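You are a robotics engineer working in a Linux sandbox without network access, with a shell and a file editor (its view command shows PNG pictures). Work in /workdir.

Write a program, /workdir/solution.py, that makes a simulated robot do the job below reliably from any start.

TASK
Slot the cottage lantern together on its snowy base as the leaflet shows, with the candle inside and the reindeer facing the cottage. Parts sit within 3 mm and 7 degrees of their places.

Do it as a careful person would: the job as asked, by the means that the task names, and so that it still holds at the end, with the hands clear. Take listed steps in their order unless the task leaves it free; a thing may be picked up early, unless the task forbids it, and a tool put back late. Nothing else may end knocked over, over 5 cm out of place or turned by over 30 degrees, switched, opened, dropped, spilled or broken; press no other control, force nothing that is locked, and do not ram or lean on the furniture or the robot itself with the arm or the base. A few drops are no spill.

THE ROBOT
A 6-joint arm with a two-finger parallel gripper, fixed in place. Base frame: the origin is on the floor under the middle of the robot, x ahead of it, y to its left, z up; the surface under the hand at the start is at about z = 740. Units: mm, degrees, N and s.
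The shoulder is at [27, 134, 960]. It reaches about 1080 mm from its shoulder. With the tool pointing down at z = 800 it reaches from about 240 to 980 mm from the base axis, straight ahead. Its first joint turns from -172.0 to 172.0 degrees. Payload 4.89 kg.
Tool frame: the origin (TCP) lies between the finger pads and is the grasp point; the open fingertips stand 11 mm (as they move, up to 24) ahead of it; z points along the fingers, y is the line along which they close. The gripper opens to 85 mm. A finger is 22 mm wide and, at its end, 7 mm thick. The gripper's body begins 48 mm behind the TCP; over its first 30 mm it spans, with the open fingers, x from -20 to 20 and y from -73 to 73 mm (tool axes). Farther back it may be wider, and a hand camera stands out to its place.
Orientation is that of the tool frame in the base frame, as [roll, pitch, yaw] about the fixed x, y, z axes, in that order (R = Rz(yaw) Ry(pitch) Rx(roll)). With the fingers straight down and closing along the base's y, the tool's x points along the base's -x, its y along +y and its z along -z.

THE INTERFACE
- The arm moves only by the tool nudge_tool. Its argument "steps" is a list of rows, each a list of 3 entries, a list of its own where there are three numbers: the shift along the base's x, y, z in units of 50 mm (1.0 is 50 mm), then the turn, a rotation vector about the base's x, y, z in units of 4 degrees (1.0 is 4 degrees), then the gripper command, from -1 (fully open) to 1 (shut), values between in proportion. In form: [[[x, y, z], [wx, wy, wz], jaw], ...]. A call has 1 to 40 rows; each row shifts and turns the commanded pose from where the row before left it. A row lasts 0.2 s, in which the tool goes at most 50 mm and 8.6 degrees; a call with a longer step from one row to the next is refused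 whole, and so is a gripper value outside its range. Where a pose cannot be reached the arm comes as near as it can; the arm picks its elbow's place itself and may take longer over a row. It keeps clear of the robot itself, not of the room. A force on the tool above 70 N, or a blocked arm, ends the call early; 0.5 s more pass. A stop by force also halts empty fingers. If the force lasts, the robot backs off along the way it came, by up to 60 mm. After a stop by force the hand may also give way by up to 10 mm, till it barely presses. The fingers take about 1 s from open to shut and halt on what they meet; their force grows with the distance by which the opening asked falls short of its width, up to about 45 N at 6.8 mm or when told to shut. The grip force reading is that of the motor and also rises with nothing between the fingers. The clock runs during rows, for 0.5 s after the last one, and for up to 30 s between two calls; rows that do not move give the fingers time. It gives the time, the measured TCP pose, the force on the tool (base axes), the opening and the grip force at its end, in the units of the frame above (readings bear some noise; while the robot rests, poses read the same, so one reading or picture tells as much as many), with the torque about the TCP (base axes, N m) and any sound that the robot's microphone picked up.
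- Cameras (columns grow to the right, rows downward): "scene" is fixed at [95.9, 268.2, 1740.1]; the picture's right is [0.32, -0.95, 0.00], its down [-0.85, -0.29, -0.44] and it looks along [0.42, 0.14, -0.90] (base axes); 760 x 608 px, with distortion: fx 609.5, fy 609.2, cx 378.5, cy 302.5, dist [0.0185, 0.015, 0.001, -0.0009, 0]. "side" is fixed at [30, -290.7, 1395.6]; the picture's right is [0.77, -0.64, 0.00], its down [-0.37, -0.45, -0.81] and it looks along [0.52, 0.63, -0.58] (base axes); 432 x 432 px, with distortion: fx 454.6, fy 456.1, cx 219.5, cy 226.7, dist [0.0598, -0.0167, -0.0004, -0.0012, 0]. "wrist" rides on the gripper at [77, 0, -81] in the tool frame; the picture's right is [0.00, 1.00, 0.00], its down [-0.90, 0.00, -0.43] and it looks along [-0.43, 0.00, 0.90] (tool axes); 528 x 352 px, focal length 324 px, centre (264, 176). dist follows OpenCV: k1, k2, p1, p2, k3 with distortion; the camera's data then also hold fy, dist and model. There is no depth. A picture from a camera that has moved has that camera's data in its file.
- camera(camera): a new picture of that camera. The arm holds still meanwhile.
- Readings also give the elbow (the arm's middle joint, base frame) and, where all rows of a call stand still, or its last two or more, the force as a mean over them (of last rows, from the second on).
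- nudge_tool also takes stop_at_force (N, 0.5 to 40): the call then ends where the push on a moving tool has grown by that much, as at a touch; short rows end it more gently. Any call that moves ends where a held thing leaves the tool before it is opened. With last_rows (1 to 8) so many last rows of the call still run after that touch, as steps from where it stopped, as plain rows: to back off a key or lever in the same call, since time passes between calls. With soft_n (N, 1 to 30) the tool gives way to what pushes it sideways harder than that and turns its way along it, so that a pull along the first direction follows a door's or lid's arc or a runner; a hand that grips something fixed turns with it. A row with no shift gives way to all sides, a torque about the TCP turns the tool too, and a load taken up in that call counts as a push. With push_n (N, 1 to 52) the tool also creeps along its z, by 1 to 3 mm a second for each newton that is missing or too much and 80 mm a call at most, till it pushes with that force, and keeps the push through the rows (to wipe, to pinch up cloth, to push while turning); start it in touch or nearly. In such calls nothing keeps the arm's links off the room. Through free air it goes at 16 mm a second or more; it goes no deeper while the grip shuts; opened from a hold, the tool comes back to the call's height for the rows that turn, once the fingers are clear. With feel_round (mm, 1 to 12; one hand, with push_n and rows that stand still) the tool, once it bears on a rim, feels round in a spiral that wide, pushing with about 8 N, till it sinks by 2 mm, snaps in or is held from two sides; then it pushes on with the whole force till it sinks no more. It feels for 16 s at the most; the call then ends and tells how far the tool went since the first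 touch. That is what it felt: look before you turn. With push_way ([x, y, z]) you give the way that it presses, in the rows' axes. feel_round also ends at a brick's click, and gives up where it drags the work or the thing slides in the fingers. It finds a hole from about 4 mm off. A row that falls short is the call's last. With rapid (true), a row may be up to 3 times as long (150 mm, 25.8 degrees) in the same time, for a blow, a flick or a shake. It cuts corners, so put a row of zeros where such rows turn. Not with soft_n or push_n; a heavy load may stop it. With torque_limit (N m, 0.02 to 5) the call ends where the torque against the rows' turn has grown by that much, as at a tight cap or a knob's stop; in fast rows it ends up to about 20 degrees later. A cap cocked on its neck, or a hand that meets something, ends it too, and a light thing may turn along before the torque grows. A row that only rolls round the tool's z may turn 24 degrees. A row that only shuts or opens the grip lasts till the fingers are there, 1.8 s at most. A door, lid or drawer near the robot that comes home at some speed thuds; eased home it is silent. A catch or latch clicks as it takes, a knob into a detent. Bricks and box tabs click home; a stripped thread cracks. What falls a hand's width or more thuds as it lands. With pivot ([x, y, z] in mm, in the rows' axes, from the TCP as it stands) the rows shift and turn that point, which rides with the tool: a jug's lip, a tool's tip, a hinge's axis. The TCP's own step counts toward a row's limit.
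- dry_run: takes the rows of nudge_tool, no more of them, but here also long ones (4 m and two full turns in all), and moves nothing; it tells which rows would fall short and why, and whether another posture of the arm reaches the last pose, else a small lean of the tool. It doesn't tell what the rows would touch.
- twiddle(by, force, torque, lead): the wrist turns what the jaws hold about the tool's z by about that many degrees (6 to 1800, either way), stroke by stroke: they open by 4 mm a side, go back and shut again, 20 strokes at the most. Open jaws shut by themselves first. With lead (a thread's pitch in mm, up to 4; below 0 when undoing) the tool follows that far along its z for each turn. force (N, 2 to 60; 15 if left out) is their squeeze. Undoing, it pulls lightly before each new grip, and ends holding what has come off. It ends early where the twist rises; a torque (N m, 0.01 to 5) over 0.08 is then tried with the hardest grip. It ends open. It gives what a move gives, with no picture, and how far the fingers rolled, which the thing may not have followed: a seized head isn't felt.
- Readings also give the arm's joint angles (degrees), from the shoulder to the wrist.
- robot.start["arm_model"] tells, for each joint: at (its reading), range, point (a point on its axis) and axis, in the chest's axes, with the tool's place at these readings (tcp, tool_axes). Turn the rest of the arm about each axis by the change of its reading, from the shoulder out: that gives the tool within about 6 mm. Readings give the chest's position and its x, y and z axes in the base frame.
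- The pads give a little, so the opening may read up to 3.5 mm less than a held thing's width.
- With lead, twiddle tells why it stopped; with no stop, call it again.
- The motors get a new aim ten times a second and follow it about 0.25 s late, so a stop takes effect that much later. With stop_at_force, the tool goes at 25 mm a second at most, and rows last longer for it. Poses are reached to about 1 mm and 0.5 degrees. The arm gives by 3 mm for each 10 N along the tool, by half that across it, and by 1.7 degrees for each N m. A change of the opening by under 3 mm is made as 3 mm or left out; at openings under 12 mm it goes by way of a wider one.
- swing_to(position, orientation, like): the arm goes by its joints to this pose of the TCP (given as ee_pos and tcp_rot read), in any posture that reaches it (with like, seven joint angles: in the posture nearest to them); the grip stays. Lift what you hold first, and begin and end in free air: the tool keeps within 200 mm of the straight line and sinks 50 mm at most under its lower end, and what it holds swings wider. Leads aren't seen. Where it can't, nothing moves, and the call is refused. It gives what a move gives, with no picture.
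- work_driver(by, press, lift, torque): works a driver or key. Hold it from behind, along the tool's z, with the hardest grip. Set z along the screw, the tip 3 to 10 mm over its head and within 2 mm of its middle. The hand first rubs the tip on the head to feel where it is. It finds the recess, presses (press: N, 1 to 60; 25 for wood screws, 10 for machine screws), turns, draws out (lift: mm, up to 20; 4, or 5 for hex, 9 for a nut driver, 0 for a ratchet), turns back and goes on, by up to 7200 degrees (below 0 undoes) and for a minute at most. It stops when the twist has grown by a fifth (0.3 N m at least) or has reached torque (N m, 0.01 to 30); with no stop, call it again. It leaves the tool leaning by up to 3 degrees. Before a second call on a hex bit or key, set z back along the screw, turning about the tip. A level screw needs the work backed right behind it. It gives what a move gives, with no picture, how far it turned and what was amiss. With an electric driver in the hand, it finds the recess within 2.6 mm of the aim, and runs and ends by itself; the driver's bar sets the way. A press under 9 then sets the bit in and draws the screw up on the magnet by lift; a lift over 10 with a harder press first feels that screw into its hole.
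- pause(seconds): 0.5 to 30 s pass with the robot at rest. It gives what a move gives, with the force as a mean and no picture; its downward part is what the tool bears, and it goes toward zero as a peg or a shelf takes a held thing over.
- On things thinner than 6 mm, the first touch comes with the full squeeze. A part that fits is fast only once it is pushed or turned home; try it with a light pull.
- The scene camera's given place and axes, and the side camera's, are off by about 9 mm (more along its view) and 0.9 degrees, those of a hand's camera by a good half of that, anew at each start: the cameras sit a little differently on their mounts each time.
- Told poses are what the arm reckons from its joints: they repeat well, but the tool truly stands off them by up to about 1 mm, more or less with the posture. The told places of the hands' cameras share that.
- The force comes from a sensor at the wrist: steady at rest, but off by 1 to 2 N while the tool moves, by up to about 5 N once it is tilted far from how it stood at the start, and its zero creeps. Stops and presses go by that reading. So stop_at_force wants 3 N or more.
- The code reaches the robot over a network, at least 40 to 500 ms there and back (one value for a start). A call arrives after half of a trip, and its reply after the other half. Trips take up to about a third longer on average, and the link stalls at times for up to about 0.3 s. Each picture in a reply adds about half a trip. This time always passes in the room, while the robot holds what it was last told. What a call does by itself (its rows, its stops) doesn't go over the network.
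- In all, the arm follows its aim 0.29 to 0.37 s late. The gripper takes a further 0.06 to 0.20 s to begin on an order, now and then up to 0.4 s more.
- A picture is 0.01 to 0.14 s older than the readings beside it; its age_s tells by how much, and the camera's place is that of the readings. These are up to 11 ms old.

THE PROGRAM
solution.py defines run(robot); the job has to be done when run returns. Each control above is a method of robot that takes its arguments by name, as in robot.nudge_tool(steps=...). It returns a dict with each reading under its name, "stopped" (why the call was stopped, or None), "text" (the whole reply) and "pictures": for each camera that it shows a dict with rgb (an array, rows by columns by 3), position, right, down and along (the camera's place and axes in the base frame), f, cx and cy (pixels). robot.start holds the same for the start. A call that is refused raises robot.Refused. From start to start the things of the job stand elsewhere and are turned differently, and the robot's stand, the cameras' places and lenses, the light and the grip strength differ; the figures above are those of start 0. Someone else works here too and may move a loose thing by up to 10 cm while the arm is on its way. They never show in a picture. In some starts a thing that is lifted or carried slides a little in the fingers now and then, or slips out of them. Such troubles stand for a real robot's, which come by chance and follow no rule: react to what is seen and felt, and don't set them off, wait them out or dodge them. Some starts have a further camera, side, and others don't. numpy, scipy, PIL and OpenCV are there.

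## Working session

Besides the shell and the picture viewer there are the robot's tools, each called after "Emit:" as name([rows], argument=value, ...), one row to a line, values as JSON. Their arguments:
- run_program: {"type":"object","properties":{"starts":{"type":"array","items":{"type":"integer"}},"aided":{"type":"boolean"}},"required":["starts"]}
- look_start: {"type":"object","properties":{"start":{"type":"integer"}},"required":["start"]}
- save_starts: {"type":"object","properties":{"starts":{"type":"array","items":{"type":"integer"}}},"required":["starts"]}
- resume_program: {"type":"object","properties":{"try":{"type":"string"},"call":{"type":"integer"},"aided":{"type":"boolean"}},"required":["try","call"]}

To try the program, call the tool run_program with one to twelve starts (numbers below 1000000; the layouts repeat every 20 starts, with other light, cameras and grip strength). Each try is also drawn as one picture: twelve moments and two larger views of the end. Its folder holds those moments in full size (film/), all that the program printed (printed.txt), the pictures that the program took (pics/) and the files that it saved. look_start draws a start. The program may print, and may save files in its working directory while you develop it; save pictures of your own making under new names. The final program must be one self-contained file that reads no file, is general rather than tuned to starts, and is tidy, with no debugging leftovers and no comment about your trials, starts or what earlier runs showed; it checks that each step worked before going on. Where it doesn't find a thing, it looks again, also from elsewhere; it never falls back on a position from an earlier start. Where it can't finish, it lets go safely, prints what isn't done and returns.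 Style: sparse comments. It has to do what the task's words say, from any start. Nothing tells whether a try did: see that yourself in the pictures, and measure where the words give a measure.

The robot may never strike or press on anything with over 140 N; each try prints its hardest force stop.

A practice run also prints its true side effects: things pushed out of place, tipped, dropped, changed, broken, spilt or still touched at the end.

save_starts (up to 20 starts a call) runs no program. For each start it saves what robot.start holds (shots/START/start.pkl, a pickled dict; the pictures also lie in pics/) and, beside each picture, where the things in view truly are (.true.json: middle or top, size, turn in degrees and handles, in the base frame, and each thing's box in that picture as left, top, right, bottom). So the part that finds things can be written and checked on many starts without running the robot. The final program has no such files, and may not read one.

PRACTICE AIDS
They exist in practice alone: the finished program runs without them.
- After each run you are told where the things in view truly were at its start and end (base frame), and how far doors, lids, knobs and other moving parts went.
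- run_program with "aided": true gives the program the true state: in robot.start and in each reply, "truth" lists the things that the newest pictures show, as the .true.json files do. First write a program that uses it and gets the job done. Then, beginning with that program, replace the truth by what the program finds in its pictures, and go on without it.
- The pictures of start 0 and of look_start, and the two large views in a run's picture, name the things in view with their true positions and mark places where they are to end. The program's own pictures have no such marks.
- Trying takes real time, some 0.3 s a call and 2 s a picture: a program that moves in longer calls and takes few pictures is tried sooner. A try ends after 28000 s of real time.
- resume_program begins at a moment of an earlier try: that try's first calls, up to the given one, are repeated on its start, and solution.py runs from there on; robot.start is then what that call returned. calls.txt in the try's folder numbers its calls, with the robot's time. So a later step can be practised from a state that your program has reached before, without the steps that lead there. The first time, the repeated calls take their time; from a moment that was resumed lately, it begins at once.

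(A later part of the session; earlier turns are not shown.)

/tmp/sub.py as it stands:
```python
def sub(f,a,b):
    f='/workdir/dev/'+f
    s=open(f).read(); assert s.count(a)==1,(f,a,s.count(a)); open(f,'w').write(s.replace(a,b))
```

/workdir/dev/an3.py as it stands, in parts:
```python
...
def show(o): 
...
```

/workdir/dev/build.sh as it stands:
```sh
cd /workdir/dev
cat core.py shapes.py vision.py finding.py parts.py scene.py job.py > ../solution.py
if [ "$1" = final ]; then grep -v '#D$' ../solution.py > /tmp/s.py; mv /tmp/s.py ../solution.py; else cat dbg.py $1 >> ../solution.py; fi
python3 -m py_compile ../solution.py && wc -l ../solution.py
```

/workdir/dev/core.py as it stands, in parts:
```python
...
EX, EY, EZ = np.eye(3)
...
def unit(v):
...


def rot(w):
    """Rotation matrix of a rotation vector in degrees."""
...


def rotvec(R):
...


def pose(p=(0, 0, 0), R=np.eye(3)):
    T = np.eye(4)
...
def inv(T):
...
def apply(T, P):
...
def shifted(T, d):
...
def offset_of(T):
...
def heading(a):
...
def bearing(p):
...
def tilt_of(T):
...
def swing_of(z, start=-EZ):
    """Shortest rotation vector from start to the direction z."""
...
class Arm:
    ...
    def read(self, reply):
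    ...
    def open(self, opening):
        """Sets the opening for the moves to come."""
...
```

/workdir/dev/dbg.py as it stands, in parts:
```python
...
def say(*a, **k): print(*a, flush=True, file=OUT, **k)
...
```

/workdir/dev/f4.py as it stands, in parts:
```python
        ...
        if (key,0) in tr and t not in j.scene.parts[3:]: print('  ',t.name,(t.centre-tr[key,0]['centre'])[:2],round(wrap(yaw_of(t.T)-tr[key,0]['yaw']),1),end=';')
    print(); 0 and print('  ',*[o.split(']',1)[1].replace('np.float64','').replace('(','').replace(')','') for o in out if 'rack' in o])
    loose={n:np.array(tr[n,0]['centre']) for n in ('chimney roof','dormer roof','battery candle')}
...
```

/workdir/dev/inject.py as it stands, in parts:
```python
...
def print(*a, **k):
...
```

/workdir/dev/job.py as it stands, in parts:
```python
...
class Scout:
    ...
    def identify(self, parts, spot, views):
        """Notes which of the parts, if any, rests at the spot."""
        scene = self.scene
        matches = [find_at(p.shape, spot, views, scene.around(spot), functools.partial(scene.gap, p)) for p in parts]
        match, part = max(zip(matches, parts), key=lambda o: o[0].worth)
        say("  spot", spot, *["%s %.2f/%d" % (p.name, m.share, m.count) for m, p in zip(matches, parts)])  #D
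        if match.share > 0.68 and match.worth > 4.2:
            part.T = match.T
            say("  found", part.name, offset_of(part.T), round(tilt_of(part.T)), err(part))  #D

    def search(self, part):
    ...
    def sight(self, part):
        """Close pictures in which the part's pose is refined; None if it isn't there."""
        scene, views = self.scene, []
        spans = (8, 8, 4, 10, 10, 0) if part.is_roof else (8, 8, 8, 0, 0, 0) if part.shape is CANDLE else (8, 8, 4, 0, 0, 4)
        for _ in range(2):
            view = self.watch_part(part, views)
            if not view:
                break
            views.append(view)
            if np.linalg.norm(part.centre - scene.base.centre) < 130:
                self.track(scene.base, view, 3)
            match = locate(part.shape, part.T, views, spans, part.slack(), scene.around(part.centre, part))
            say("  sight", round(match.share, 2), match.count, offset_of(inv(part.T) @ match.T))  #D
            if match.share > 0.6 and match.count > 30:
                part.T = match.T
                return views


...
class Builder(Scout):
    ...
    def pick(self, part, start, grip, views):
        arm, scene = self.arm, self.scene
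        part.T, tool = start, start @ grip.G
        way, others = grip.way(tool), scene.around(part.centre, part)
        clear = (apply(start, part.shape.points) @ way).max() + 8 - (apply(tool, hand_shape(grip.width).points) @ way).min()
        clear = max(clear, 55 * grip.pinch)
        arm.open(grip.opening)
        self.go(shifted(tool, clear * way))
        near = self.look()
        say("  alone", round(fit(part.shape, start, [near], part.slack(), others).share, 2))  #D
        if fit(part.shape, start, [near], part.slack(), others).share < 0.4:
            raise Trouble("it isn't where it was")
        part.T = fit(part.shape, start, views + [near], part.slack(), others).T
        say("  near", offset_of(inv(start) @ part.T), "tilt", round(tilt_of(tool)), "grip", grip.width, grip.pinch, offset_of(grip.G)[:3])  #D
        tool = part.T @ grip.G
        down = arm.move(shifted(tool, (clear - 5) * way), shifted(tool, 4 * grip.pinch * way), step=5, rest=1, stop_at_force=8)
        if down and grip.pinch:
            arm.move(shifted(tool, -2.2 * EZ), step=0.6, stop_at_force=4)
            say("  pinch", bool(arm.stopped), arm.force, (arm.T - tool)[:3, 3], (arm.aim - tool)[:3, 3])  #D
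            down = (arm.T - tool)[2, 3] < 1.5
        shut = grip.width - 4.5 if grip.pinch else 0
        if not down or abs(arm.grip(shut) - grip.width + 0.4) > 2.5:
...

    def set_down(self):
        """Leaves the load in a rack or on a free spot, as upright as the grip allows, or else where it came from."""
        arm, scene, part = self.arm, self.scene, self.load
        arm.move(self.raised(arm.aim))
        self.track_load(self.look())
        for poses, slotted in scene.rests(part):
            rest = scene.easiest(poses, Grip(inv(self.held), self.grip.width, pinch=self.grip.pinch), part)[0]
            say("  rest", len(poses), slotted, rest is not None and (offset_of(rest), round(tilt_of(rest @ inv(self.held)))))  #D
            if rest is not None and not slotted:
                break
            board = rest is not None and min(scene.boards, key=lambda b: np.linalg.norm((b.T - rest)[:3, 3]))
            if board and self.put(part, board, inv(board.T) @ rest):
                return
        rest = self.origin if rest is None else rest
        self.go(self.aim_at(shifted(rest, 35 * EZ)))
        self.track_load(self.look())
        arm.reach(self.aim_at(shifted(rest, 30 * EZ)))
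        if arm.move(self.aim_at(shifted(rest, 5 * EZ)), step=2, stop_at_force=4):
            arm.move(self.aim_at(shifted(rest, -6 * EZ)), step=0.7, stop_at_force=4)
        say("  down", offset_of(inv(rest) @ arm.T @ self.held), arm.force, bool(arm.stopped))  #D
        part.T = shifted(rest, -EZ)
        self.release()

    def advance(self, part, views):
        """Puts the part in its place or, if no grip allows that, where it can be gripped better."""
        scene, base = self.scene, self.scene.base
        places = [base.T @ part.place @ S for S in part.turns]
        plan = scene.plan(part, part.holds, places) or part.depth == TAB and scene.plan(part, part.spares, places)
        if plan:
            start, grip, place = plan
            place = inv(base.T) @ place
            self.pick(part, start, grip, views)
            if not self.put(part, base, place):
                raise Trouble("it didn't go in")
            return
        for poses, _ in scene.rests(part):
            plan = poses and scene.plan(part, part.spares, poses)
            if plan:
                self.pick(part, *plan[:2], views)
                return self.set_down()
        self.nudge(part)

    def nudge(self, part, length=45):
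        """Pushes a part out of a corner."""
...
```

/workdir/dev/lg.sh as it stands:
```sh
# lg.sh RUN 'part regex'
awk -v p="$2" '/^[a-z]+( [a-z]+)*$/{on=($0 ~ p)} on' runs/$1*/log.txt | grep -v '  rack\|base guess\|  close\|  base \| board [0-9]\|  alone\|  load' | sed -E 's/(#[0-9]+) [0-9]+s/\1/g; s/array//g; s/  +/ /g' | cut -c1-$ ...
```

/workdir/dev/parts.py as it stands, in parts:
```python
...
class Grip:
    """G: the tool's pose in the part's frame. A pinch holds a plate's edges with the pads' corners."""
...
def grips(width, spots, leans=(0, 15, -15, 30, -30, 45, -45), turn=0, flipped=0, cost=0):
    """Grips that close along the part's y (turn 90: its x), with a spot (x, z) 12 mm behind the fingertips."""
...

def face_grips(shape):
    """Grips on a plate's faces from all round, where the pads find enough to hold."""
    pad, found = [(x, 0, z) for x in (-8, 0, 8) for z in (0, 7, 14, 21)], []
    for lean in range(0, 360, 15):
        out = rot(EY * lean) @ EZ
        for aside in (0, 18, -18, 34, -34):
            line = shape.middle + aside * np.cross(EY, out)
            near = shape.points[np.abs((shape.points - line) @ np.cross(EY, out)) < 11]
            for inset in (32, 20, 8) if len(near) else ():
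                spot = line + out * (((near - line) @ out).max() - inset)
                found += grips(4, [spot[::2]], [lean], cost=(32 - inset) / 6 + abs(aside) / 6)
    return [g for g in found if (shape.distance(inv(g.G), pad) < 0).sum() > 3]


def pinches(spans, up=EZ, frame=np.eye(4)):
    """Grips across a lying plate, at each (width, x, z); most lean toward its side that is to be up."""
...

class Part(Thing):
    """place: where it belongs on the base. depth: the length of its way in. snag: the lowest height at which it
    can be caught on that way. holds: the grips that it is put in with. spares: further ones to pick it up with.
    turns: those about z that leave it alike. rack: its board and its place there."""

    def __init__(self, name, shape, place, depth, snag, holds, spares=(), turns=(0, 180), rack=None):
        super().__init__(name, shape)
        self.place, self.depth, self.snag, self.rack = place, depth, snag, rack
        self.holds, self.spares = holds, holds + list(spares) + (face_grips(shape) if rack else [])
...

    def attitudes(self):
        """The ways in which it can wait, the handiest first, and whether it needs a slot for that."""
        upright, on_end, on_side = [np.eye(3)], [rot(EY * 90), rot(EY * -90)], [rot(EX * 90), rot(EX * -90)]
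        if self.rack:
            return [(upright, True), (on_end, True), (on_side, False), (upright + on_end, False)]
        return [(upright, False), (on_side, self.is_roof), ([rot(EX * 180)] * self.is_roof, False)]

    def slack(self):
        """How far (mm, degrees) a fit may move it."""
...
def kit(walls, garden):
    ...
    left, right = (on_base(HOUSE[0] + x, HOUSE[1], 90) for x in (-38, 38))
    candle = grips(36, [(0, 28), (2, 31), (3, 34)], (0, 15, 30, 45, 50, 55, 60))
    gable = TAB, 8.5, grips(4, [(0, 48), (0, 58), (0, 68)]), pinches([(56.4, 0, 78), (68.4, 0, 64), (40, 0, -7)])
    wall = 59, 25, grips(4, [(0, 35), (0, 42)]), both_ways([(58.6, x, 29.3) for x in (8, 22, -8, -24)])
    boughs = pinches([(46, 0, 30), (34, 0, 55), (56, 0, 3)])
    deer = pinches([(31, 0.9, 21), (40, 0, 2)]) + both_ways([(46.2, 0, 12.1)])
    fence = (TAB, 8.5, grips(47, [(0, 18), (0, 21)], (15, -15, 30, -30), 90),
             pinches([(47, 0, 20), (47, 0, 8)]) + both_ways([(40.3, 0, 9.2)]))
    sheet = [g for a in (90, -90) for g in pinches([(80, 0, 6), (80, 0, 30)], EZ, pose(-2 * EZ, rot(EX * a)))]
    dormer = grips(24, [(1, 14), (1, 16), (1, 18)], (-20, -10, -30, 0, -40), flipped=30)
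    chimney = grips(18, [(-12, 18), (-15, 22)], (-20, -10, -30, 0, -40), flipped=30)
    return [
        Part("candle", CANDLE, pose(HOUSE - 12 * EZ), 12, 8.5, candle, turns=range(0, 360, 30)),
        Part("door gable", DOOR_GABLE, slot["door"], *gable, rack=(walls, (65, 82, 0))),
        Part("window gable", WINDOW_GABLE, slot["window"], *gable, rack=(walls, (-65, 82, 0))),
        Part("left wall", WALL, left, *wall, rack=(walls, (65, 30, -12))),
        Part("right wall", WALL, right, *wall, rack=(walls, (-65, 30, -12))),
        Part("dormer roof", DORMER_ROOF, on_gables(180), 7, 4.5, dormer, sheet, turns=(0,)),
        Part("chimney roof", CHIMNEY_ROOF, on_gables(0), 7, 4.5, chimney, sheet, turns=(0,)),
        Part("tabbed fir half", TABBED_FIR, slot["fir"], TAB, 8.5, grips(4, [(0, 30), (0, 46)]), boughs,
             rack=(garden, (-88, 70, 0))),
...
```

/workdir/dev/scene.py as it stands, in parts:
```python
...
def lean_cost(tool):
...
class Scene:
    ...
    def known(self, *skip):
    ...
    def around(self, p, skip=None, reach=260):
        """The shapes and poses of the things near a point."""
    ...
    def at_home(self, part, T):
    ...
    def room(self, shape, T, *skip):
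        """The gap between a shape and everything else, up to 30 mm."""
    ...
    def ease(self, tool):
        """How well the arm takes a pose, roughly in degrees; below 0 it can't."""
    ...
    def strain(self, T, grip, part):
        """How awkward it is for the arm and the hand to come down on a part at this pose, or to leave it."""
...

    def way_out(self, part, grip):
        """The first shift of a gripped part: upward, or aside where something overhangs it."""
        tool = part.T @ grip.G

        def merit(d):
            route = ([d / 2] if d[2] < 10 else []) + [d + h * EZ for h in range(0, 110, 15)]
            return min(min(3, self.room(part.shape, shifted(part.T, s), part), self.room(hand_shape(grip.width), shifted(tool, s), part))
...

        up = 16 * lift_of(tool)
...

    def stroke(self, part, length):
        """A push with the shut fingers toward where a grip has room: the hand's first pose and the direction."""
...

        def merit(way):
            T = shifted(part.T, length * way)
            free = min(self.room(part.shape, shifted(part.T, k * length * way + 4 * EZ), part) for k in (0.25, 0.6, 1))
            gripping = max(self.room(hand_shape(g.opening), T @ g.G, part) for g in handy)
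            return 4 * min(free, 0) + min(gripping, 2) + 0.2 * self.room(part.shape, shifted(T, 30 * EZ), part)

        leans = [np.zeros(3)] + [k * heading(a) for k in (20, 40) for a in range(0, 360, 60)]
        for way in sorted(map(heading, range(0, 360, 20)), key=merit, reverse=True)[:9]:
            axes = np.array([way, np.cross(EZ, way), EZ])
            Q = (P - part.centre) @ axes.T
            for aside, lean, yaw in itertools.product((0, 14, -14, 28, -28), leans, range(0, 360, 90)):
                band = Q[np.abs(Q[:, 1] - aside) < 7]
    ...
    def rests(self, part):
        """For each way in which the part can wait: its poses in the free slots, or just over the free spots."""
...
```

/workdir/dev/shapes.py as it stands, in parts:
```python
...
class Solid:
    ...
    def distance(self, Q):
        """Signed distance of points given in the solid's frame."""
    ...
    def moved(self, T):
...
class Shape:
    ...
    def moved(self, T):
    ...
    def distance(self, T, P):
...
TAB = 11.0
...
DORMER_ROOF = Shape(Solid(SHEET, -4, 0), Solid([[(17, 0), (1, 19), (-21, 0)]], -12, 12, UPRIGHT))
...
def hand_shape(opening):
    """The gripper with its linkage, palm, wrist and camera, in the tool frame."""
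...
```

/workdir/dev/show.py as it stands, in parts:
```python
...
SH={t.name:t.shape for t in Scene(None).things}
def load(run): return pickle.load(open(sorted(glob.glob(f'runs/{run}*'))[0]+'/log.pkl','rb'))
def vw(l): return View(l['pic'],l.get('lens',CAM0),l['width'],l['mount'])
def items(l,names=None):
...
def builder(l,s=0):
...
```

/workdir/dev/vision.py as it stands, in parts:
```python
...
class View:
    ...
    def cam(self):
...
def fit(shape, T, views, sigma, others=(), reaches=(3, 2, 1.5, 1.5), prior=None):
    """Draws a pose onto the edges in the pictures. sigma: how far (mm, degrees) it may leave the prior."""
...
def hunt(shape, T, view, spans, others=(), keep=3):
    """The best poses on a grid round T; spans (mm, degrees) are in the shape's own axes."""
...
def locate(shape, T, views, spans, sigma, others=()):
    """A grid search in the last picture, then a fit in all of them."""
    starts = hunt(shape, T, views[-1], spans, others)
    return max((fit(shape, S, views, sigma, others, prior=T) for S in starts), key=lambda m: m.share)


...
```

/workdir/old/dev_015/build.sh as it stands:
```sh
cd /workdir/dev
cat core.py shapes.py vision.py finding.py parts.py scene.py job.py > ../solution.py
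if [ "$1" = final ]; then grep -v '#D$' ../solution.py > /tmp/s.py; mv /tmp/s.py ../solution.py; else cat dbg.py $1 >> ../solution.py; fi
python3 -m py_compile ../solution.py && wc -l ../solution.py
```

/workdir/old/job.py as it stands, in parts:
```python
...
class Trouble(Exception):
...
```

View /workdir/v/a.jpg

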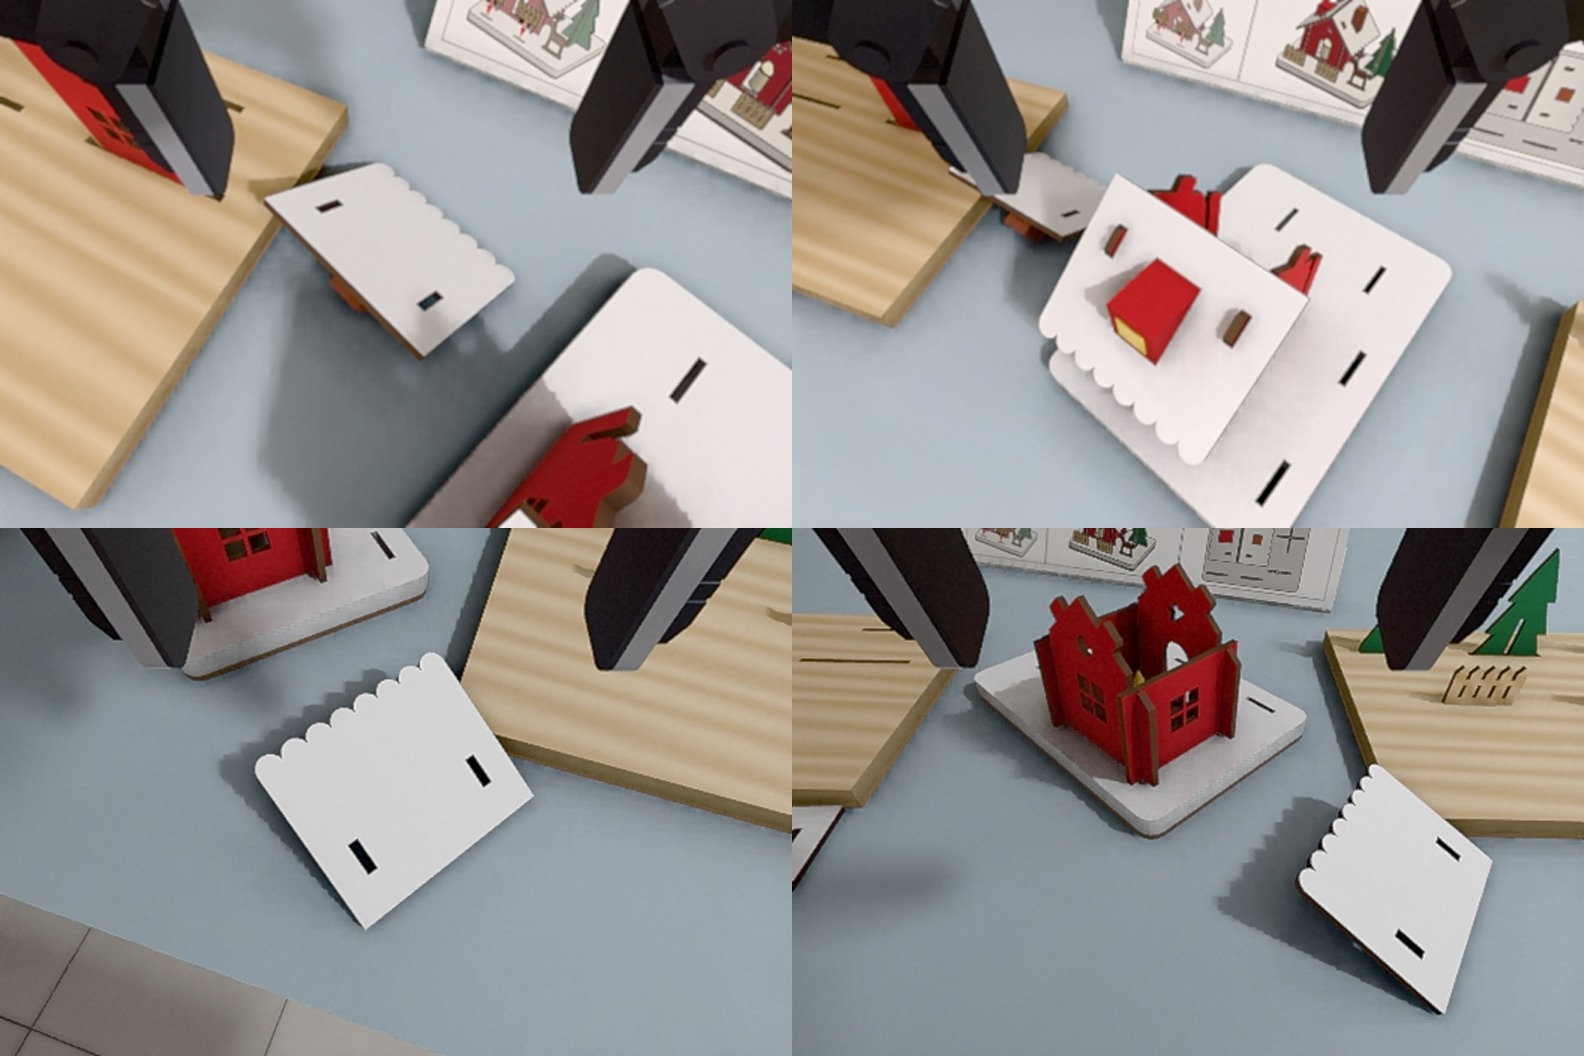

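```bash
cd /workdir; cp -r dev old/dev_ctx7; cat > /tmp/e.py <<'E'
exec(open('/tmp/sub.py').read())
# planner with lookahead
sub('scene.py','''    def way_out(self, part, grip):''','''    def last_move(self, part):
        places = [self.base.T @ part.place @ S for S in part.turns]
        return self.plan(part, part.holds, places) or part.depth == TAB and self.plan(part, part.spares, places)

    def detour(self, part, rests):
        """A plan to a rest from which the part gets to its place, at once or by way of handier rests; slotted or not."""
        now = part.T
        for rank, (poses, slotted) in enumerate(rests):
            tried = now
            for _ in range(5):
                poses = [T for T in poses if not any(part.is_near(T @ S, tried) for S in part.turns)]
                plan = poses and self.plan(part, part.spares, poses)
                if not plan:
                    break
                part.T = tried = plan[2]
                onward = self.last_move(part) or self.detour(part, rests[:rank])
                part.T = now
                if onward:
                    return plan, slotted

    def way_out(self, part, grip):''')
sub('parts.py','''    def attitudes(self):
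        """The ways in which it can wait, the handiest first, and whether it needs a slot for that."""
        upright, on_end, on_side = [np.eye(3)], [rot(EY * 90), rot(EY * -90)], [rot(EX * 90), rot(EX * -90)]
        if self.rack:
            return [(upright, True), (on_end, True), (on_side, False), (upright + on_end, False)]
        return [(upright, False), (on_side, self.is_roof), ([rot(EX * 180)] * self.is_roof, False)]
''','''    def is_near(self, T, S):
        return np.linalg.norm(apply(T - S, self.shape.middle)) < 35 and np.linalg.norm(rotvec(T @ inv(S))) < 50

    def attitudes(self):
        """The ways in which it can be left, the handiest first, and whether it needs a slot for that."""
        upright, on_end, on_side = [np.eye(3)], [rot(EY * 90), rot(EY * -90)], [rot(EX * 90), rot(EX * -90)]
        if self.is_roof:
            aslant, on_back = [rot(28 * heading(a)) for a in range(0, 360, 90)], [rot(EY * 207)]
            return [(upright, False), (aslant, False), (on_side, True), (on_back, False)]
        if self.rack:
            return [(upright, True), (on_end, True), (on_side, False), (upright + on_end, False)]
        return [(upright, False), (on_end, False)]
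''')
sub('parts.py','''def face_grips(shape):
    """Grips on a plate's faces from all round, where the pads find enough to hold."""
    pad, found = [(x, 0, z) for x in (-8, 0, 8) for z in (0, 7, 14, 21)], []
''','''def face_grips(shape, frame=np.eye(4)):
    """Grips on a plate's faces from all round, where the pads find enough to hold."""
    shape, pad, found = shape.moved(inv(frame)), [(x, 0, z) for x in (-8, 0, 8) for z in (0, 7, 14, 21)], []
''')
sub('parts.py','''    return [g for g in found if (shape.distance(inv(g.G), pad) < 0).sum() > 3]''',
'''    return [Grip(frame @ g.G, 4, g.cost) for g in found if (shape.distance(inv(g.G), pad) < 0).sum() > 3]''')
sub('parts.py','''    sheet = [g for a in (90, -90) for g in pinches([(80, 0, 6), (80, 0, 30)], EZ, pose(-2 * EZ, rot(EX * a)))]
''','''    sheet = face_grips(DORMER_ROOF, pose(-2 * EZ, rot(EX * 90)))
    for a, (skew, width) in itertools.product((90, -90), ((0, 80), (19, 77), (-19, 77))):
        sheet += pinches([(width, 0, 6), (width, 0, 30)], EZ, pose((-2 + 0.65 * abs(skew)) * EZ, rot(EY * skew) @ rot(EX * a)))
''')
sub('parts.py','''12, 8.5, candle, turns=range(0, 360, 30)),''','''12, 8.5, candle, grips(36, [(0, 17)], (75, 90, 105)), range(0, 360, 30)),''')
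sub('job.py','''    def set_down(self):
        """Leaves the load in a rack or on a free spot, as upright as the grip allows, or else where it came from."""''',
'''    def set_down(self, *wished):
        """Leaves the load in a rack or on a free spot, as upright as the grip allows, or else where it came from."""''')
sub('job.py','''for poses, slotted in scene.rests(part):
            rest = scene''','''for poses, slotted in itertools.chain(wished, scene.rests(part)):
            rest = scene''')
sub('job.py','''        places = [base.T @ part.place @ S for S in part.turns]
        plan = scene.plan(part, part.holds, places) or part.depth == TAB and scene.plan(part, part.spares, places)
''','''        plan = scene.last_move(part)
''')
sub('job.py','''        for poses, _ in scene.rests(part):
            plan = poses and scene.plan(part, part.spares, poses)
            if plan:
                self.pick(part, *plan[:2], views)
                return self.set_down()
        self.nudge(part)
''','''        detour = scene.detour(part, list(scene.rests(part)))
        if not detour:
            return self.nudge(part)
        (start, grip, rest), slotted = detour
        self.pick(part, start, grip, views)
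        self.set_down(([rest], slotted))
''')
E
python3 /tmp/e.py; cat > /tmp/a.py <<'E'
exec(open('/workdir/dev/show.py').read())
def chain(j,p):
    sc=j.scene; out=[]
    for _ in range(5):
        t0=time.time(); plan=sc.last_move(p)
        if plan: out.append('final w%d %d/%d %.0fs'%(plan[1].width,tilt_of(plan[0]@plan[1].G),tilt_of(plan[2]@plan[1].G),time.time()-t0)); break
        d=sc.detour(p,list(sc.rests(p)))
        if not d: out.append('NONE %.0fs'%(time.time()-t0)); break
        plan,sl=d; out.append('%s t%d w%d %d/%d %.0fs'%('slot' if sl else 'rest',np.degrees(np.arccos(plan[2][2,2])),plan[1].width,tilt_of(plan[0]@plan[1].G),tilt_of(plan[2]@plan[1].G),time.time()-t0)); p.T=plan[2]
    return ' > '.join(out)
if __name__=='__main__':
  for run,i,n in (('018_start7',22,'candle'),('018_start2',134,'chimney roof'),('018_start10',70,'dormer roof'),('018_start2',68,'right wall'),('018_start2',75,'right wall')):
    L=load(run); l=L[i]; j=builder(l,int(run.split('start')[1])); p=j.P[n]
    print(run,n,len(p.spares),chain(j,p),flush=True)
E
cp /tmp/a.py dev/chain.py; OMP_NUM_THREADS=1 python3 dev/chain.py
```

```text
018_start7 candle 48 rest t90 w36 0/0 2s > final w36 45/45 1s
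018_start2 chimney roof 1284 rest t27 w4 61/63 2s > final w18 1/10 0s
018_start10 dormer roof 1294 NONE 3s
018_start2 right wall 1056 rest t90 w58 0/0 22s > slot t90 w58 40/50 3s > slot t0 w4 45/45 1s > final w4 0/0 0s
018_start2 right wall 1056 slot t90 w4 0/0 5s > slot t0 w4 45/45 1s > final w4 0/0 0s
```

```bash
cd /workdir; cat > /tmp/e.py <<'E'
exec(open('/tmp/sub.py').read())
sub('parts.py','''    sheet = face_grips(DORMER_ROOF, pose(-2 * EZ, rot(EX * 90)))
    for a, (skew, width) in itertools.product((90, -90), ((0, 80), (19, 77), (-19, 77))):
        sheet += pinches([(width, 0, 6), (width, 0, 30)], EZ, pose((-2 + 0.65 * abs(skew)) * EZ, rot(EY * skew) @ rot(EX * a)))
''','''    sheet = sheet_grips()
''')
sub('parts.py','''class Part(Thing):''','''def sheet_grips():
    """Grips on a roof's sheet. On its back it lies aslant, so the pinches from that side are skewed."""
    found = face_grips(DORMER_ROOF, pose(-2 * EZ, rot(EX * 90)))
    for side, (skew, width) in itertools.product((90, -90), ((0, 80), (19, 77), (-19, 77))):
        frame = pose(-2 * EZ, rot(EY * skew)) @ pose(40 * abs(heading(skew)[1]) * EZ, rot(EX * side))
        found += [g for g in pinches([(width, 0, 6), (width, 0, 30)], EZ, frame) if not skew or g.G[2, 2] > 0]
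    return found


class Part(Thing):''')
E
python3 /tmp/e.py; cat > /tmp/a.py <<'E'
exec(open('/workdir/dev/show.py').read())
for run,i,n in (('018_start2',134,'chimney roof'),('018_start10',70,'dormer roof')):
    L=load(run); l=L[i]
    j=builder(l,2); sc=j.scene; p=j.P[n]
    R=list(sc.rests(p)); print([len(r[0]) for r in R])
    for g in p.spares[len(p.holds):]:
        T=p.T; tool=T@g.G
        if g.width==77 and lean_cost(tool)<12 and sc.room(hand_shape(g.opening),tool,p)>-1.5:
            print(round(g.cost,1), offset_of(g.G)[:3], round(p.shape.distance(inv(g.G), hand_shape(g.width + 2).points).min(),1), round(tilt_of(tool)), round(sc.ease(tool)), round(sc.room(hand_shape(g.opening),tool,p),1), round(float(sc.strain(T,g,p)),1), [round(min([99]+[tilt_of(S@g.G) for S in r[0] if (S@g.G)[2,2]<0])) for r in R])
E
OMP_NUM_THREADS=1 python3 /tmp/a.py | cut -c1-330 | sed 's/np.float64//g' | awk 'NR%2==1'
```

```text
[60, 177, 4, 60]
8.8 [-1.2 -7.  -5.4] 0.8 41 25 -0.3 inf [99, 99, 50, 58]
7.5 [-1.1 -4.8 -5.3] 1.0 32 36 0.2 inf [99, 99, 60, 53]
3.8 [ 0.  -6.  -1.9] 1.0 10 33 0.5 inf [99, 99, 90, 46]
6.9 [-1.  -8.2 -5. ] 1.0 27 19 -1.2 inf [99, 99, 65, 51]
10.8 [ -1.2 -31.   -5.4] 0.8 41 17 -0.2 inf [99, 99, 50, 58]
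9.6 [ -1.1 -28.8  -5.3] 1.0 32 30 0.3 inf [99, 99, 60, 53]
5.8 [  0.  -30.   -1.9] 1.0 10 32 0.5 inf [99, 99, 90, 46]
8.9 [ -1.  -32.2  -5. ] 1.0 27 18 -1.4 inf [99, 99, 65, 51]
8.8 [-1.2  7.  -5.4] 0.8 41 8 -0.3 inf [99, 99, 50, 58]
7.5 [-1.1  4.8 -5.3] 1.0 32 15 0.2 inf [99, 99, 60, 53]
3.8 [ 0.   6.  -1.9] 1.0 10 33 0.5 inf [99, 99, 90, 46]
6.9 [-1.   8.2 -5. ] 1.0 27 33 0.5 inf [99, 99, 65, 51]
9.6 [-1.1 28.8 -5.3] 1.0 32 17 0.2 inf [99, 99, 60, 53]
5.8 [ 0.  30.  -1.9] 1.0 10 32 0.5 inf [99, 99, 90, 46]
8.9 [-1.  32.2 -5. ] 1.0 27 33 0.4 inf [99, 99, 65, 51]
12.1 [-1.1 26.7 -5.1] -1.3 51 25 -0.9 inf [99, 99, 40, 63]
11.3 [  0.8 -11.4  -4.2] 1.0 60 3 0.4 inf [99, 99, 30, 60]
8.8 [ 1.2 -7.  -5.4] 1.2 40 3 1.6 16.3 [99, 99, 50, 41]
7.5 [ 1.1 -4.8 -5.3] 1.0 30 2 2.0 15.2 [99, 99, 60, 31]
3.8 [-0.  -6.  -1.9] 1.2 5 7 2.2 14.6 [99, 99, 90, 8]
6.9 [ 1.  -8.2 -5. ] 1.0 26 9 2.1 12.9 [99, 99, 65, 26]
13.3 [  0.8 -35.4  -4.2] 1.0 60 3 0.5 inf [99, 99, 30, 60]
10.8 [  1.2 -31.   -5.4] 1.2 40 2 1.7 inf [99, 99, 50, 41]
9.6 [  1.1 -28.8  -5.3] 1.0 30 0 2.1 15.3 [99, 99, 60, 31]
5.8 [ -0.  -30.   -1.9] 1.2 5 6 2.2 14.7 [99, 99, 90, 8]
8.9 [  1.  -32.2  -5. ] 1.0 26 11 2.2 12.2 [99, 99, 65, 26]
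11.3 [ 0.8 11.4 -4.2] 1.0 60 23 0.4 inf [99, 99, 30, 60]
7.5 [ 1.1  4.8 -5.3] 1.0 30 7 2.0 13.8 [99, 99, 60, 31]
3.8 [-0.   6.  -1.9] 1.2 5 7 2.2 14.6 [99, 99, 90, 8]
6.9 [ 1.   8.2 -5. ] 1.0 25 3 2.1 15.0 [99, 99, 65, 26]
10.1 [ 1.1  2.7 -5.1] -0.1 50 3 1.0 17.4 [99, 99, 40, 50]
9.6 [ 1.1 28.8 -5.3] 1.0 30 16 1.9 12.5 [99, 99, 60, 31]
5.8 [-0.  30.  -1.9] 1.2 5 8 2.1 14.5 [99, 99, 90, 8]
8.9 [ 1.  32.2 -5. ] 1.0 25 4 2.1 14.7 [99, 99, 65, 26]
```

```bash
cd /workdir; cat dev/resume.py; head -5 runs/018_start10/calls.txt; ls runs/018_start10; bash dev/lg.sh 018_start17 'left fence' 170 | head -30; bash dev/lg.sh 018_start17 'pointed fir half' 170 | head -30
```

```text
import sys,pickle,glob,base64,subprocess
# usage: resume.py RUN PIC SCRIPT  -> solution.py that restores the job as it was at that picture
run,i,script=sys.argv[1],int(sys.argv[2]),sys.argv[3]
d=sorted(glob.glob(f'/workdir/runs/{run}*'))[0]
l=dict(pickle.load(open(d+'/log.pkl','rb'))[i]); l.pop('pic'); l.pop('truth')
cams=[x.split()[0] for x in open(d+'/calls.txt') if 'camera' in x]
subprocess.run(['bash','/workdir/dev/build.sh'])
with open('/workdir/solution.py','a') as f:
    f.write(f'\nimport base64\nSTATE=pickle.loads(base64.b64decode({base64.b64encode(pickle.dumps(l))!r}))\n')
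    f.write('''
def restore(robot):
    st=dict(pickle.loads(base64.b64decode(START0))); st.update({k:v for k,v in robot.start.items() if v is not None and k!='pictures'})
    class R:
        start=st
        def __getattr__(self,n): return getattr(robot,n)
    job=Job(R()); job.mount[:]=STATE['mount']; job.scene.table=STATE['table']; job.lens=STATE.get('lens',CAM0); job.pictures=30
    for t in job.scene.things: t.T=STATE['things'][t.name]
    for p in job.scene.parts:
        p.placed=np.linalg.norm(p.T[:3,3]-(job.scene.base.T@p.place)[:3,3])<4
        if p.name==STATE['load']:
            job.load=p; job.held=STATE['held']; job.grip=[g for g in p.holds if np.allclose(g.G,STATE['G'])][0]; p.placed=False
    job.arm.open(0 if job.load else STATE['width'])
    return job
''')
    s0=pickle.load(open('/workdir/shots/0/start.pkl','rb')); s0['pictures']={'wrist':{k:v for k,v in s0['pictures']['wrist'].items() if k!='rgb'}}
    f.write(f'START0={base64.b64encode(pickle.dumps(s0))!r}\n')
    f.write(open(script).read())
print('resume at call',int(cams[i])-1,d)
1 1.7 s nudge_tool
2 2.1 s dry_run
3 4.5 s nudge_tool
4 4.8 s camera
5 5.3 s dry_run
calls.txt
film
film.png
log.pkl
log.txt
pics
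printed.txt
solution.py
left fence
#335 sight 0.87 282 [ 0.3 0.3 0.1 -0.6 -0.1 -0.3]
 near [-0.2 0. -0.2 -0.1 0.1 0.1] tilt 15 grip 47 False [ 0. 2.5 30.3]
 grip 46.9 force [ 0.4 -0.7 1.9] err [-0.1 0.5 -0.4 0.1 -0.3 0. ]
 out [-0. 0. 16.]
INJECT left fence 15 28
TROUBLE left fence it slipped out of the fingers
#337 #338 #339 spot [591. 186. 748.2] left fence 0.00/0
 spot [628. 295.8 748.2] left fence 0.00/0
 spot [628. 295.8 793.2] left fence 0.67/36
 spot [628. 295.8 833.2] left fence 0.32/576
#348 #349 #350 spot [762. 255. 748.2] candle 0.00/0 left fence 0.83/844
 found left fence [778.6 255. 742.1 62.6 -78.1 -78.7] 90 ('err', ([0.7, 1. , 0.2]), 90)
#351 #352 #353 spot [660. 570. 748.2] candle 0.00/0
#354 #355 #356 spot [600. 192. 748.2] candle 0.00/0
#357 #358 #359 spot [558. 420. 748.2] candle 0.00/0
#360 #361 #362 spot [513. 429. 748.2] candle 0.00/0
#363 sight 0.87 298 [-0.6 -1.6 -0.8 0.6 0.4 -1.3]
TROUBLE left fence neither a grip nor a push reaches it
#364 sight 0.84 306 [ 0.3 -0.2 0.4 0.1 -0.1 -0.1]
TROUBLE left fence neither a grip nor a push reaches it
#373 #374 #375 spot [663. 573. 748.2] candle 0.00/0
#376 #377 #378 spot [639. 192. 748.2] candle 0.00/0
#379 sight 0.87 293 [ 0.6 2. 0.9 -0.6 -0.4 1.7]
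 near [-0.4 -0.8 -0.8 0.1 -0. -0.3] tilt 0 grip 47 True [ 0. 20.4 20. ]
 pinch False [-0.3 -0.8 2.5] [ 0.9 -0.2 -1.6] [ 0. 0. -2.2]
 grip 46.9 force [1.1 0.2 4.5] err [-1. 0.2 0.3 -0. -0.2 0. ]
 out [-0. -0. 16.]
 rest 12 True False
 rest 12 True False
pointed fir half
#252 sight 0.93 227 [ 0. -0.3 0. -0.5 0.1 0. ]
 near [-0.3 0.7 -0. 0.7 0.3 0.1] tilt 0 grip 4 False [18. 0. 66.4]
 grip 4.1 force [-1.8 0.7 0.1] err [-0. 0.4 -0.6 0.1 0.1 -0.2]
 out [-0.1 -0. 16. ]
INJECT pointed fir half 7 23
TROUBLE pointed fir half it slipped out of the fingers
#254 #255 #256 spot [564. 189. 748.2] pointed fir half 0.38/601
 spot [654. 189. 748.2] pointed fir half 0.51/530
 spot [596.4 168.8 748.2] pointed fir half 0.46/573
 spot [596.4 168.8 793.2] pointed fir half 0.36/668
 spot [596.4 168.8 833.2] pointed fir half 0.00/0
#265 #266 #267 spot [624. 24. 748.2] candle 0.38/339 pointed fir half 0.90/746
 found pointed fir half [618.9 44.9 784.3 80.2 -78.4 63.1] 76 ('err', ([ 0.9, 0.2, -0.4]), 103)
#268 #269 #270 spot [660. 552. 748.2] candle 0.00/0
#271 #272 #273 spot [840. 507. 748.2] candle 0.00/0
#274 #275 #276 spot [666. 192. 748.2] candle 0.25/302
#277 #278 #279 spot [537. 189. 748.2] candle 0.00/0
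#280 #281 spot [588. 423. 748.2] candle 0.00/0
#282 #283 #284 spot [546. 738. 748.2] candle 0.00/0
#285 sight 0.92 264 [ 0.5 0.2 -0.1 -0. -0.1 0.2]
 near [-0. -0.1 0. -0.2 0.2 0.1] tilt 1 grip 4 False [32.8 0. 18.6]
 grip 4.1 force [ 0. -0.4 0.2] err [ 0.3 0.9 0.3 -0. -0.3 -0.3]
 out [-0. -0. 16.]
#287 rest 4 True False
 rest 6 True (([629.6, 675.1, 772.4, -72.3, -67.2, -72.4]), 15)
 seat (0, 0) [20.6 0.4 0.3 -0.1 0.1 -0.4] -> [10.2 0.5 0.9 -0.1 -0. -0.4] F [ 0.1 -1.3 0.9] True
 seat (0, 4) [26.8 4.2 -0. -0.1 0.1 -0.4] -> [ 9.1 4.7 0.7 -0.1 -0. -0.4] F [-0.3 -1. 3.2] True
 seat (0, 0) [26.3 0.5 0.3 -0.1 0.1 -0.4] -> [ 7.4 -0. 0.5 -0.1 -0. -0.4] F [ 0.3 -0.4 1.1] True
#290 sight 0.92 254 [-1. 0.3 -3.7 0.3 -4.2 0. ]
```

```bash
cd /workdir; cat > /tmp/e.py <<'E'
exec(open('/tmp/sub.py').read())
sub('parts.py','((0, 80), (19, 77), (-19, 77))','((0, 80), (22, 75.7), (-22, 75.7))')
sub('vision.py','''    """A grid search in the last picture, then a fit in all of them."""
    starts = hunt(shape, T, views[-1], spans, others)
''','''    """A search on a grid in the last picture and along the first one's line of sight, then a fit in all of them."""
    ray = unit(apply(T, shape.middle) - views[0].cam[:3, 3])
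    starts = hunt(shape, T, views[-1], spans, others) + [shifted(T, d * ray) for d in range(-10, 11, 2) if len(views) > 1]
''')
sub('job.py','''        say("  alone", round(fit(part.shape, start, [near], part.slack(), others).share, 2))  #D
        if fit(part.shape, start, [near], part.slack(), others).share < 0.4:
            raise Trouble("it isn't where it was")
        part.T = fit(part.shape, start, views + [near], part.slack(), others).T
''','''        seen = locate(part.shape, start, views + [near], (2, 2, 0, 0, 0, 0), part.slack(), others).T
        say("  alone", round(fit(part.shape, seen, [near], part.slack(), others).share, 2))  #D
        if fit(part.shape, seen, [near], part.slack(), others).share < 0.4:
            raise Trouble("it isn't where it was")
        part.T = seen
''')
sub('job.py','''        """Close pictures in which the part's pose is refined; None if it isn't there."""
        scene, views = self.scene, []
''','''        """Close pictures in which the part's pose is refined, two of a fallen one; None if it isn't there."""
        scene, views, seen = self.scene, [], False
''')
sub('job.py','''                part.T = match.T
                return views
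''','''                part.T, seen = match.T, True
                if part.T[2, 2] > 0.995 or scene.at_home(part, part.T):
                    break
        return views if seen else None
''')
E
python3 /tmp/e.py; cat > /tmp/a.py <<'E'
exec(open('/workdir/dev/show.py').read())
for run in sys.argv[1:]:
    L=load(run)
    for i,l in enumerate(L):
        if l['tag']!='pick': continue
        j=builder(l,0); sc=j.scene
        p=min((p for p in sc.parts if p.T is not None and not p.placed),key=lambda p:np.linalg.norm(np.cross(p.centre-l['T'][:3,3],l['T'][:3,2])))
        views=[vw(m) for m in L[i-2:i] if m['tag']=='sight'] if L[i-2]['tag']=='sight' and L[i-2]['placed']==l['placed'] and L[i-3]['tag'] not in('check_on','line_up') else [vw(L[i-1])]
        near=vw(l); o=sc.around(p.centre,p); t0=time.time()
        a=fit(p.shape,p.T,views+[near],p.slack(),o); b=locate(p.shape,p.T,views+[near],(2,2,0,0,0,0),p.slack(),o)
        d=offset_of(inv(a.T)@b.T)
        if np.abs(d[:3]).max()>0.4 or b.share<.7: print(run,i,p.name,len(views),'%.2f %.2f alone %.2f %.2f'%(a.share,b.share,fit(p.shape,p.T,[near],p.slack(),o).share,fit(p.shape,b.T,[near],p.slack(),o).share),d,'%.1fs'%(time.time()-t0),flush=True)
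        else: print('.',end='')
E
(OMP_NUM_THREADS=1 python3 /tmp/a.py 018_start6 018_start14 016_start3 > /tmp/o1 &  OMP_NUM_THREADS=1 python3 /tmp/a.py 018_start10 018_start2 018_start7 > /tmp/o2; wait; cat /tmp/o1 /tmp/o2)
```

```text
.........................018_start6 209 pointed fir half 1 0.81 0.82 alone 0.93 0.91 [-0.6  1.4 -0.6  0.8  0.3  2.2] 0.4s
.018_start6 218 pointed fir half 1 0.49 0.95 alone 0.27 0.96 [ 4.2 -8.2  0.6 -2.8 -1.   2.2] 0.4s
018_start6 220 pointed fir half 1 0.49 0.95 alone 0.27 0.95 [ 4.6 -8.9  0.7 -2.8 -1.   1.8] 0.4s
018_start6 230 pointed fir half 1 0.48 0.94 alone 0.24 0.96 [ 4.4 -9.   0.6 -1.9 -0.4  1.3] 0.4s
018_start6 232 pointed fir half 1 0.51 0.88 alone 0.21 0.94 [ 5.2 -9.   0.8 -1.2 -1.3  4.3] 0.4s
........018_start6 289 left fence 1 0.82 0.83 alone 0.77 0.67 [-0.3  0.5 -0.1  1.   0.4 -0.1] 0.4s
.............................018_start14 153 pointed fir half 1 0.68 0.68 alone 0.77 0.81 [0. 0. 0. 0. 0. 0.] 0.4s
.....................016_start3 60 left wall 1 0.63 0.86 alone 0.34 0.93 [-0.6  1.2  0.7 -0.2  0.2 -1.1] 0.5s
...........016_start3 126 pointed fir half 1 0.64 0.76 alone 0.40 0.69 [ 0.  -0.3  0.5  0.7  0.2  0.7] 0.4s
.............018_start10 92 chimney roof 2 0.64 0.64 alone 0.23 0.23 [-0. -0. -0. -0.  0.  0.] 0.6s
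....018_start10 121 pointed fir half 1 0.52 0.91 alone 0.31 0.87 [ 2.3 -4.8  1.2 -0.9 -0.5 -0.2] 0.5s
018_start10 123 pointed fir half 1 0.61 0.89 alone 0.33 0.93 [ 2.4 -5.2  0.8 -2.7 -1.2 -0.2] 0.5s
................018_start2 53 left wall 1 0.70 0.78 alone 0.40 0.69 [ 0.3 -0.7  1.2  0.5 -0.3 -0.4] 0.4s
.........018_start2 105 right wall 1 0.76 0.83 alone 0.63 0.76 [ 2.  -2.1 -1.1 -0.4 -0.  -0.5] 0.4s
....018_start2 151 tabbed fir half 2 0.62 0.80 alone 0.58 0.69 [ 1.1 -4.2  0.4 -3.5 -0.8  0.5] 0.5s
...018_start2 171 pointed fir half 1 0.94 0.94 alone 0.98 0.99 [ 0.4 -0.5 -0.3 -0.3 -0.2  0.9] 0.3s
...........018_start7 66 left wall 1 0.62 0.70 alone 0.48 0.62 [ 0.7 -0.7  1.6  0.8 -0.3 -0.5] 0.5s
...............
```

```bash
cd /workdir; cat > /tmp/e.py <<'E'
exec(open('/tmp/sub.py').read())
sub('scene.py','''        def merit(way):
            T = shifted(part.T, length * way)
            free = min(self.room(part.shape, shifted(part.T, k * length * way + 4 * EZ), part) for k in (0.25, 0.6, 1))
            gripping = max(self.room(hand_shape(g.opening), T @ g.G, part) for g in handy)
            return 4 * min(free, 0) + min(gripping, 2) + 0.2 * self.room(part.shape, shifted(T, 30 * EZ), part)
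''','''        def merit(way):
            free, best = 0, -np.inf
            for far in length * np.array([0.25, 0.6, 1, 1.5, 2, 2.5, 3]):
                T = shifted(part.T, far * way)
                free = min(free, self.room(part.shape, shifted(T, 4 * EZ), part))
                if far % length == 0:
                    gripping = max(self.room(hand_shape(g.opening), T @ g.G, part) for g in handy)
                    best = max(best, 4 * free + min(gripping, 2) + 0.2 * self.room(part.shape, shifted(T, 30 * EZ), part)
                               - 0.01 * far - 0.04 * max(120, abs(np.hypot(*T[:2, 3]) - 620)))
            return best
''')
E
python3 /tmp/e.py; cat > dev/cover.py <<'E'
exec(open('/workdir/dev/show.py').read())
def settle(j,p,T,rng):
    sc=j.scene; P0=p.shape.points[::3]-p.shape.middle; near=[t for t in sc.known(p,sc.leaflet) if np.linalg.norm(t.centre-apply(T,p.shape.middle))<t.shape.radius+90]
    def rest(R,c):
        P=P0@R.T+[c[0],c[1],0]; z=sc.table+135-P[:,2].min()
        for _ in range(60):
            Q=P+z*EZ; d=min([Q[:,2].min()-sc.table]+[t.shape.distance(t.T,Q).min() for t in near])
            if d<0.15: break
            z-=d
        return z
    R,c=T[:3,:3],apply(T,p.shape.middle); z=rest(R,c)
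    for s in np.linspace(14,0.5,110):
        S=rot(np.r_[rng.normal(0,s,2),0])@R; w=rest(S,c)
        if w<z: R,z=S,w
    return pose([c[0],c[1],z],R)@pose(-p.shape.middle)
def chain(j,p,rng):
    sc=j.scene; out=[]; t0=time.time()
    for _ in range(8):
        plan=sc.last_move(p)
        if plan: out.append('F%d'%plan[1].width); return True,'>'.join(out)+' %.0fs'%(time.time()-t0)
        d=sc.detour(p,list(sc.rests(p)))
        if d:
            plan,sl=d; out.append('%s%d/%d'%('s' if sl else 'r',np.degrees(np.arccos(plan[2][2,2])),plan[1].width)); p.T=plan[2]
            if not sl and p.is_roof: p.T=settle(j,p,p.T,rng) if p.T[2,2]<0 else pose(np.r_[p.T[:2,3],apply(p.T,p.shape.points)[:,2].min()+3],rot(swing_of(EZ,p.T[:3,2]))@p.T[:3,:3])
        else:
            try: tool,way=sc.stroke(p,45)
            except Trouble: out.append('STUCK'); break
            out.append('p%d'%bearing(way)); p.T=settle(j,p,shifted(p.T,45*way),rng)
    return False,'FAIL '+'>'.join(out)+' %.0fs'%(time.time()-t0)
if sys.argv[0].endswith('cover.py'):
  import collections; CASES=[]; tally=collections.Counter()
  names=sys.argv[1].split(',')
  for run in sys.argv[2:]:
    L=load(run); s=int(run.split('start')[1]); rng=np.random.default_rng(s)
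    for n in [n for n in SH if any(k in n for k in names) and 'board' not in n]:
        l=next(l for l in L if l['load']=='candle'); l['placed']=[]; j=builder(l,s%20); p=j.P[n]
        for q in j.scene.parts[:j.scene.parts.index(p)]: q.placed,q.T=True,j.scene.base.T@q.place
        a=p.centre; b=(j.scene.base.T@p.place)[:3,3]
        for k in range(3):
            c=a+rng.uniform(0,0.9)*(b-a)+rng.normal(0,25,3)
            R=rot(EY*rng.choice([155,205])) if p.is_roof else rot(EX*rng.choice([-90,90]))
            p.T=T0=settle(j,p,pose(c,rot(EZ*rng.uniform(0,360))@R)@pose(-p.shape.middle),rng)
            head='%s %s t%d %s'%(s,n,tilt_of(p.T),(p.centre-[0,0,j.scene.table]).round())
            ok,txt=chain(j,p,rng); CASES.append((run,n,T0,ok)); tally[n.split()[-1],ok]+=1
            print(head,txt,flush=True)
  print(sorted(tally.items()))
  pickle.dump(CASES,open('/tmp/cases_%s.pkl'%sys.argv[2],'wb'))
E
export OMP_NUM_THREADS=1; (timeout 550 python3 dev/cover.py candle,roof 018_start2 018_start6 018_start10 > /tmp/o1 & timeout 550 python3 dev/cover.py candle,roof 018_start14 018_start17 016_start3 > /tmp/o2; wait; cat /tmp/o1 /tmp/o2)
```

```text
2 candle t32 [689. 135.  18.] p0>r90/36>F36 4s
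2 candle t89 [674. 119.  32.] F36 1s
2 candle t89 [723.  97.  18.] F36 1s
2 dormer roof t47 [496. 387.  25.] r27/4>F24 4s
2 dormer roof t25 [442. 666.  26.] r27/4>F24 2s
2 dormer roof t25 [431. 660.  26.] r27/4>F24 1s
2 chimney roof t31 [518. 491.  19.] r27/4>F18 1s
2 chimney roof t69 [518. 385.  41.] r27/4>F18 2s
2 chimney roof t63 [551. 348. 109.] r27/4>F18 1s
6 candle t79 [681.  93.  86.] F36 1s
6 candle t72 [586. 132.  32.] F36 1s
6 candle t89 [689. 234.  34.] F36 1s
6 dormer roof t28 [691. 324.  21.] r27/4>F24 6s
6 dormer roof t24 [637. 388.  10.] s89/75>r27/4>F24 5s
6 dormer roof t24 [635. 442.  10.] p-120>s89/75>r27/4>F24 10s
6 chimney roof t56 [641. 295.  45.] r27/4>F18 3s
6 chimney roof t29 [549. 415.   8.] r27/4>F18 2s
6 chimney roof t25 [578. 409.  11.] r27/4>F18 2s
10 candle t89 [505. 184.  34.] F36 1s
10 candle t67 [597.  51. 101.] F36 1s
10 candle t22 [555.  27.  43.] p59>p80>r90/36>F36 10s
10 dormer roof t25 [479. 642.  26.] r27/4>F24 1s
10 dormer roof t24 [417. 336.  10.] r27/4>F24 2s
10 dormer roof t24 [484. 446.  25.] r27/4>F24 1s
10 chimney roof t26 [437. 334.  14.] r27/4>F18 1s
10 chimney roof t29 [368. 483.   8.] r27/4>F18 1s
10 chimney roof t16 [466. 379.  13.] s89/80>r27/4>F18 4s
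[(('candle', True), 9), (('roof', True), 18)]
14 candle t37 [548. 115.  17.] r90/36>F36 3s
14 candle t89 [544. 185.  34.] F36 1s
14 candle t40 [548.  83.  23.] r90/36>F36 2s
14 dormer roof t20 [517. 327.  13.] s89/80>r27/4>F24 7s
14 dormer roof t25 [567. 389.  10.] r27/4>F24 2s
14 dormer roof t25 [579. 377.  11.] r27/4>F24 2s
14 chimney roof t39 [605. 455.  20.] r27/4>F18 2s
14 chimney roof t27 [563. 483.  21.] r27/4>F18 1s
14 chimney roof t28 [614. 519.  23.] r27/4>F18 3sTraceback (most recent call last):
  File "/workdir/dev/cover.py", line 36, in <module>
    l=next(l for l in L if l['load']=='candle'); l['placed']=[]; j=builder(l,s%20); p=j.P[n]
StopIteration
```

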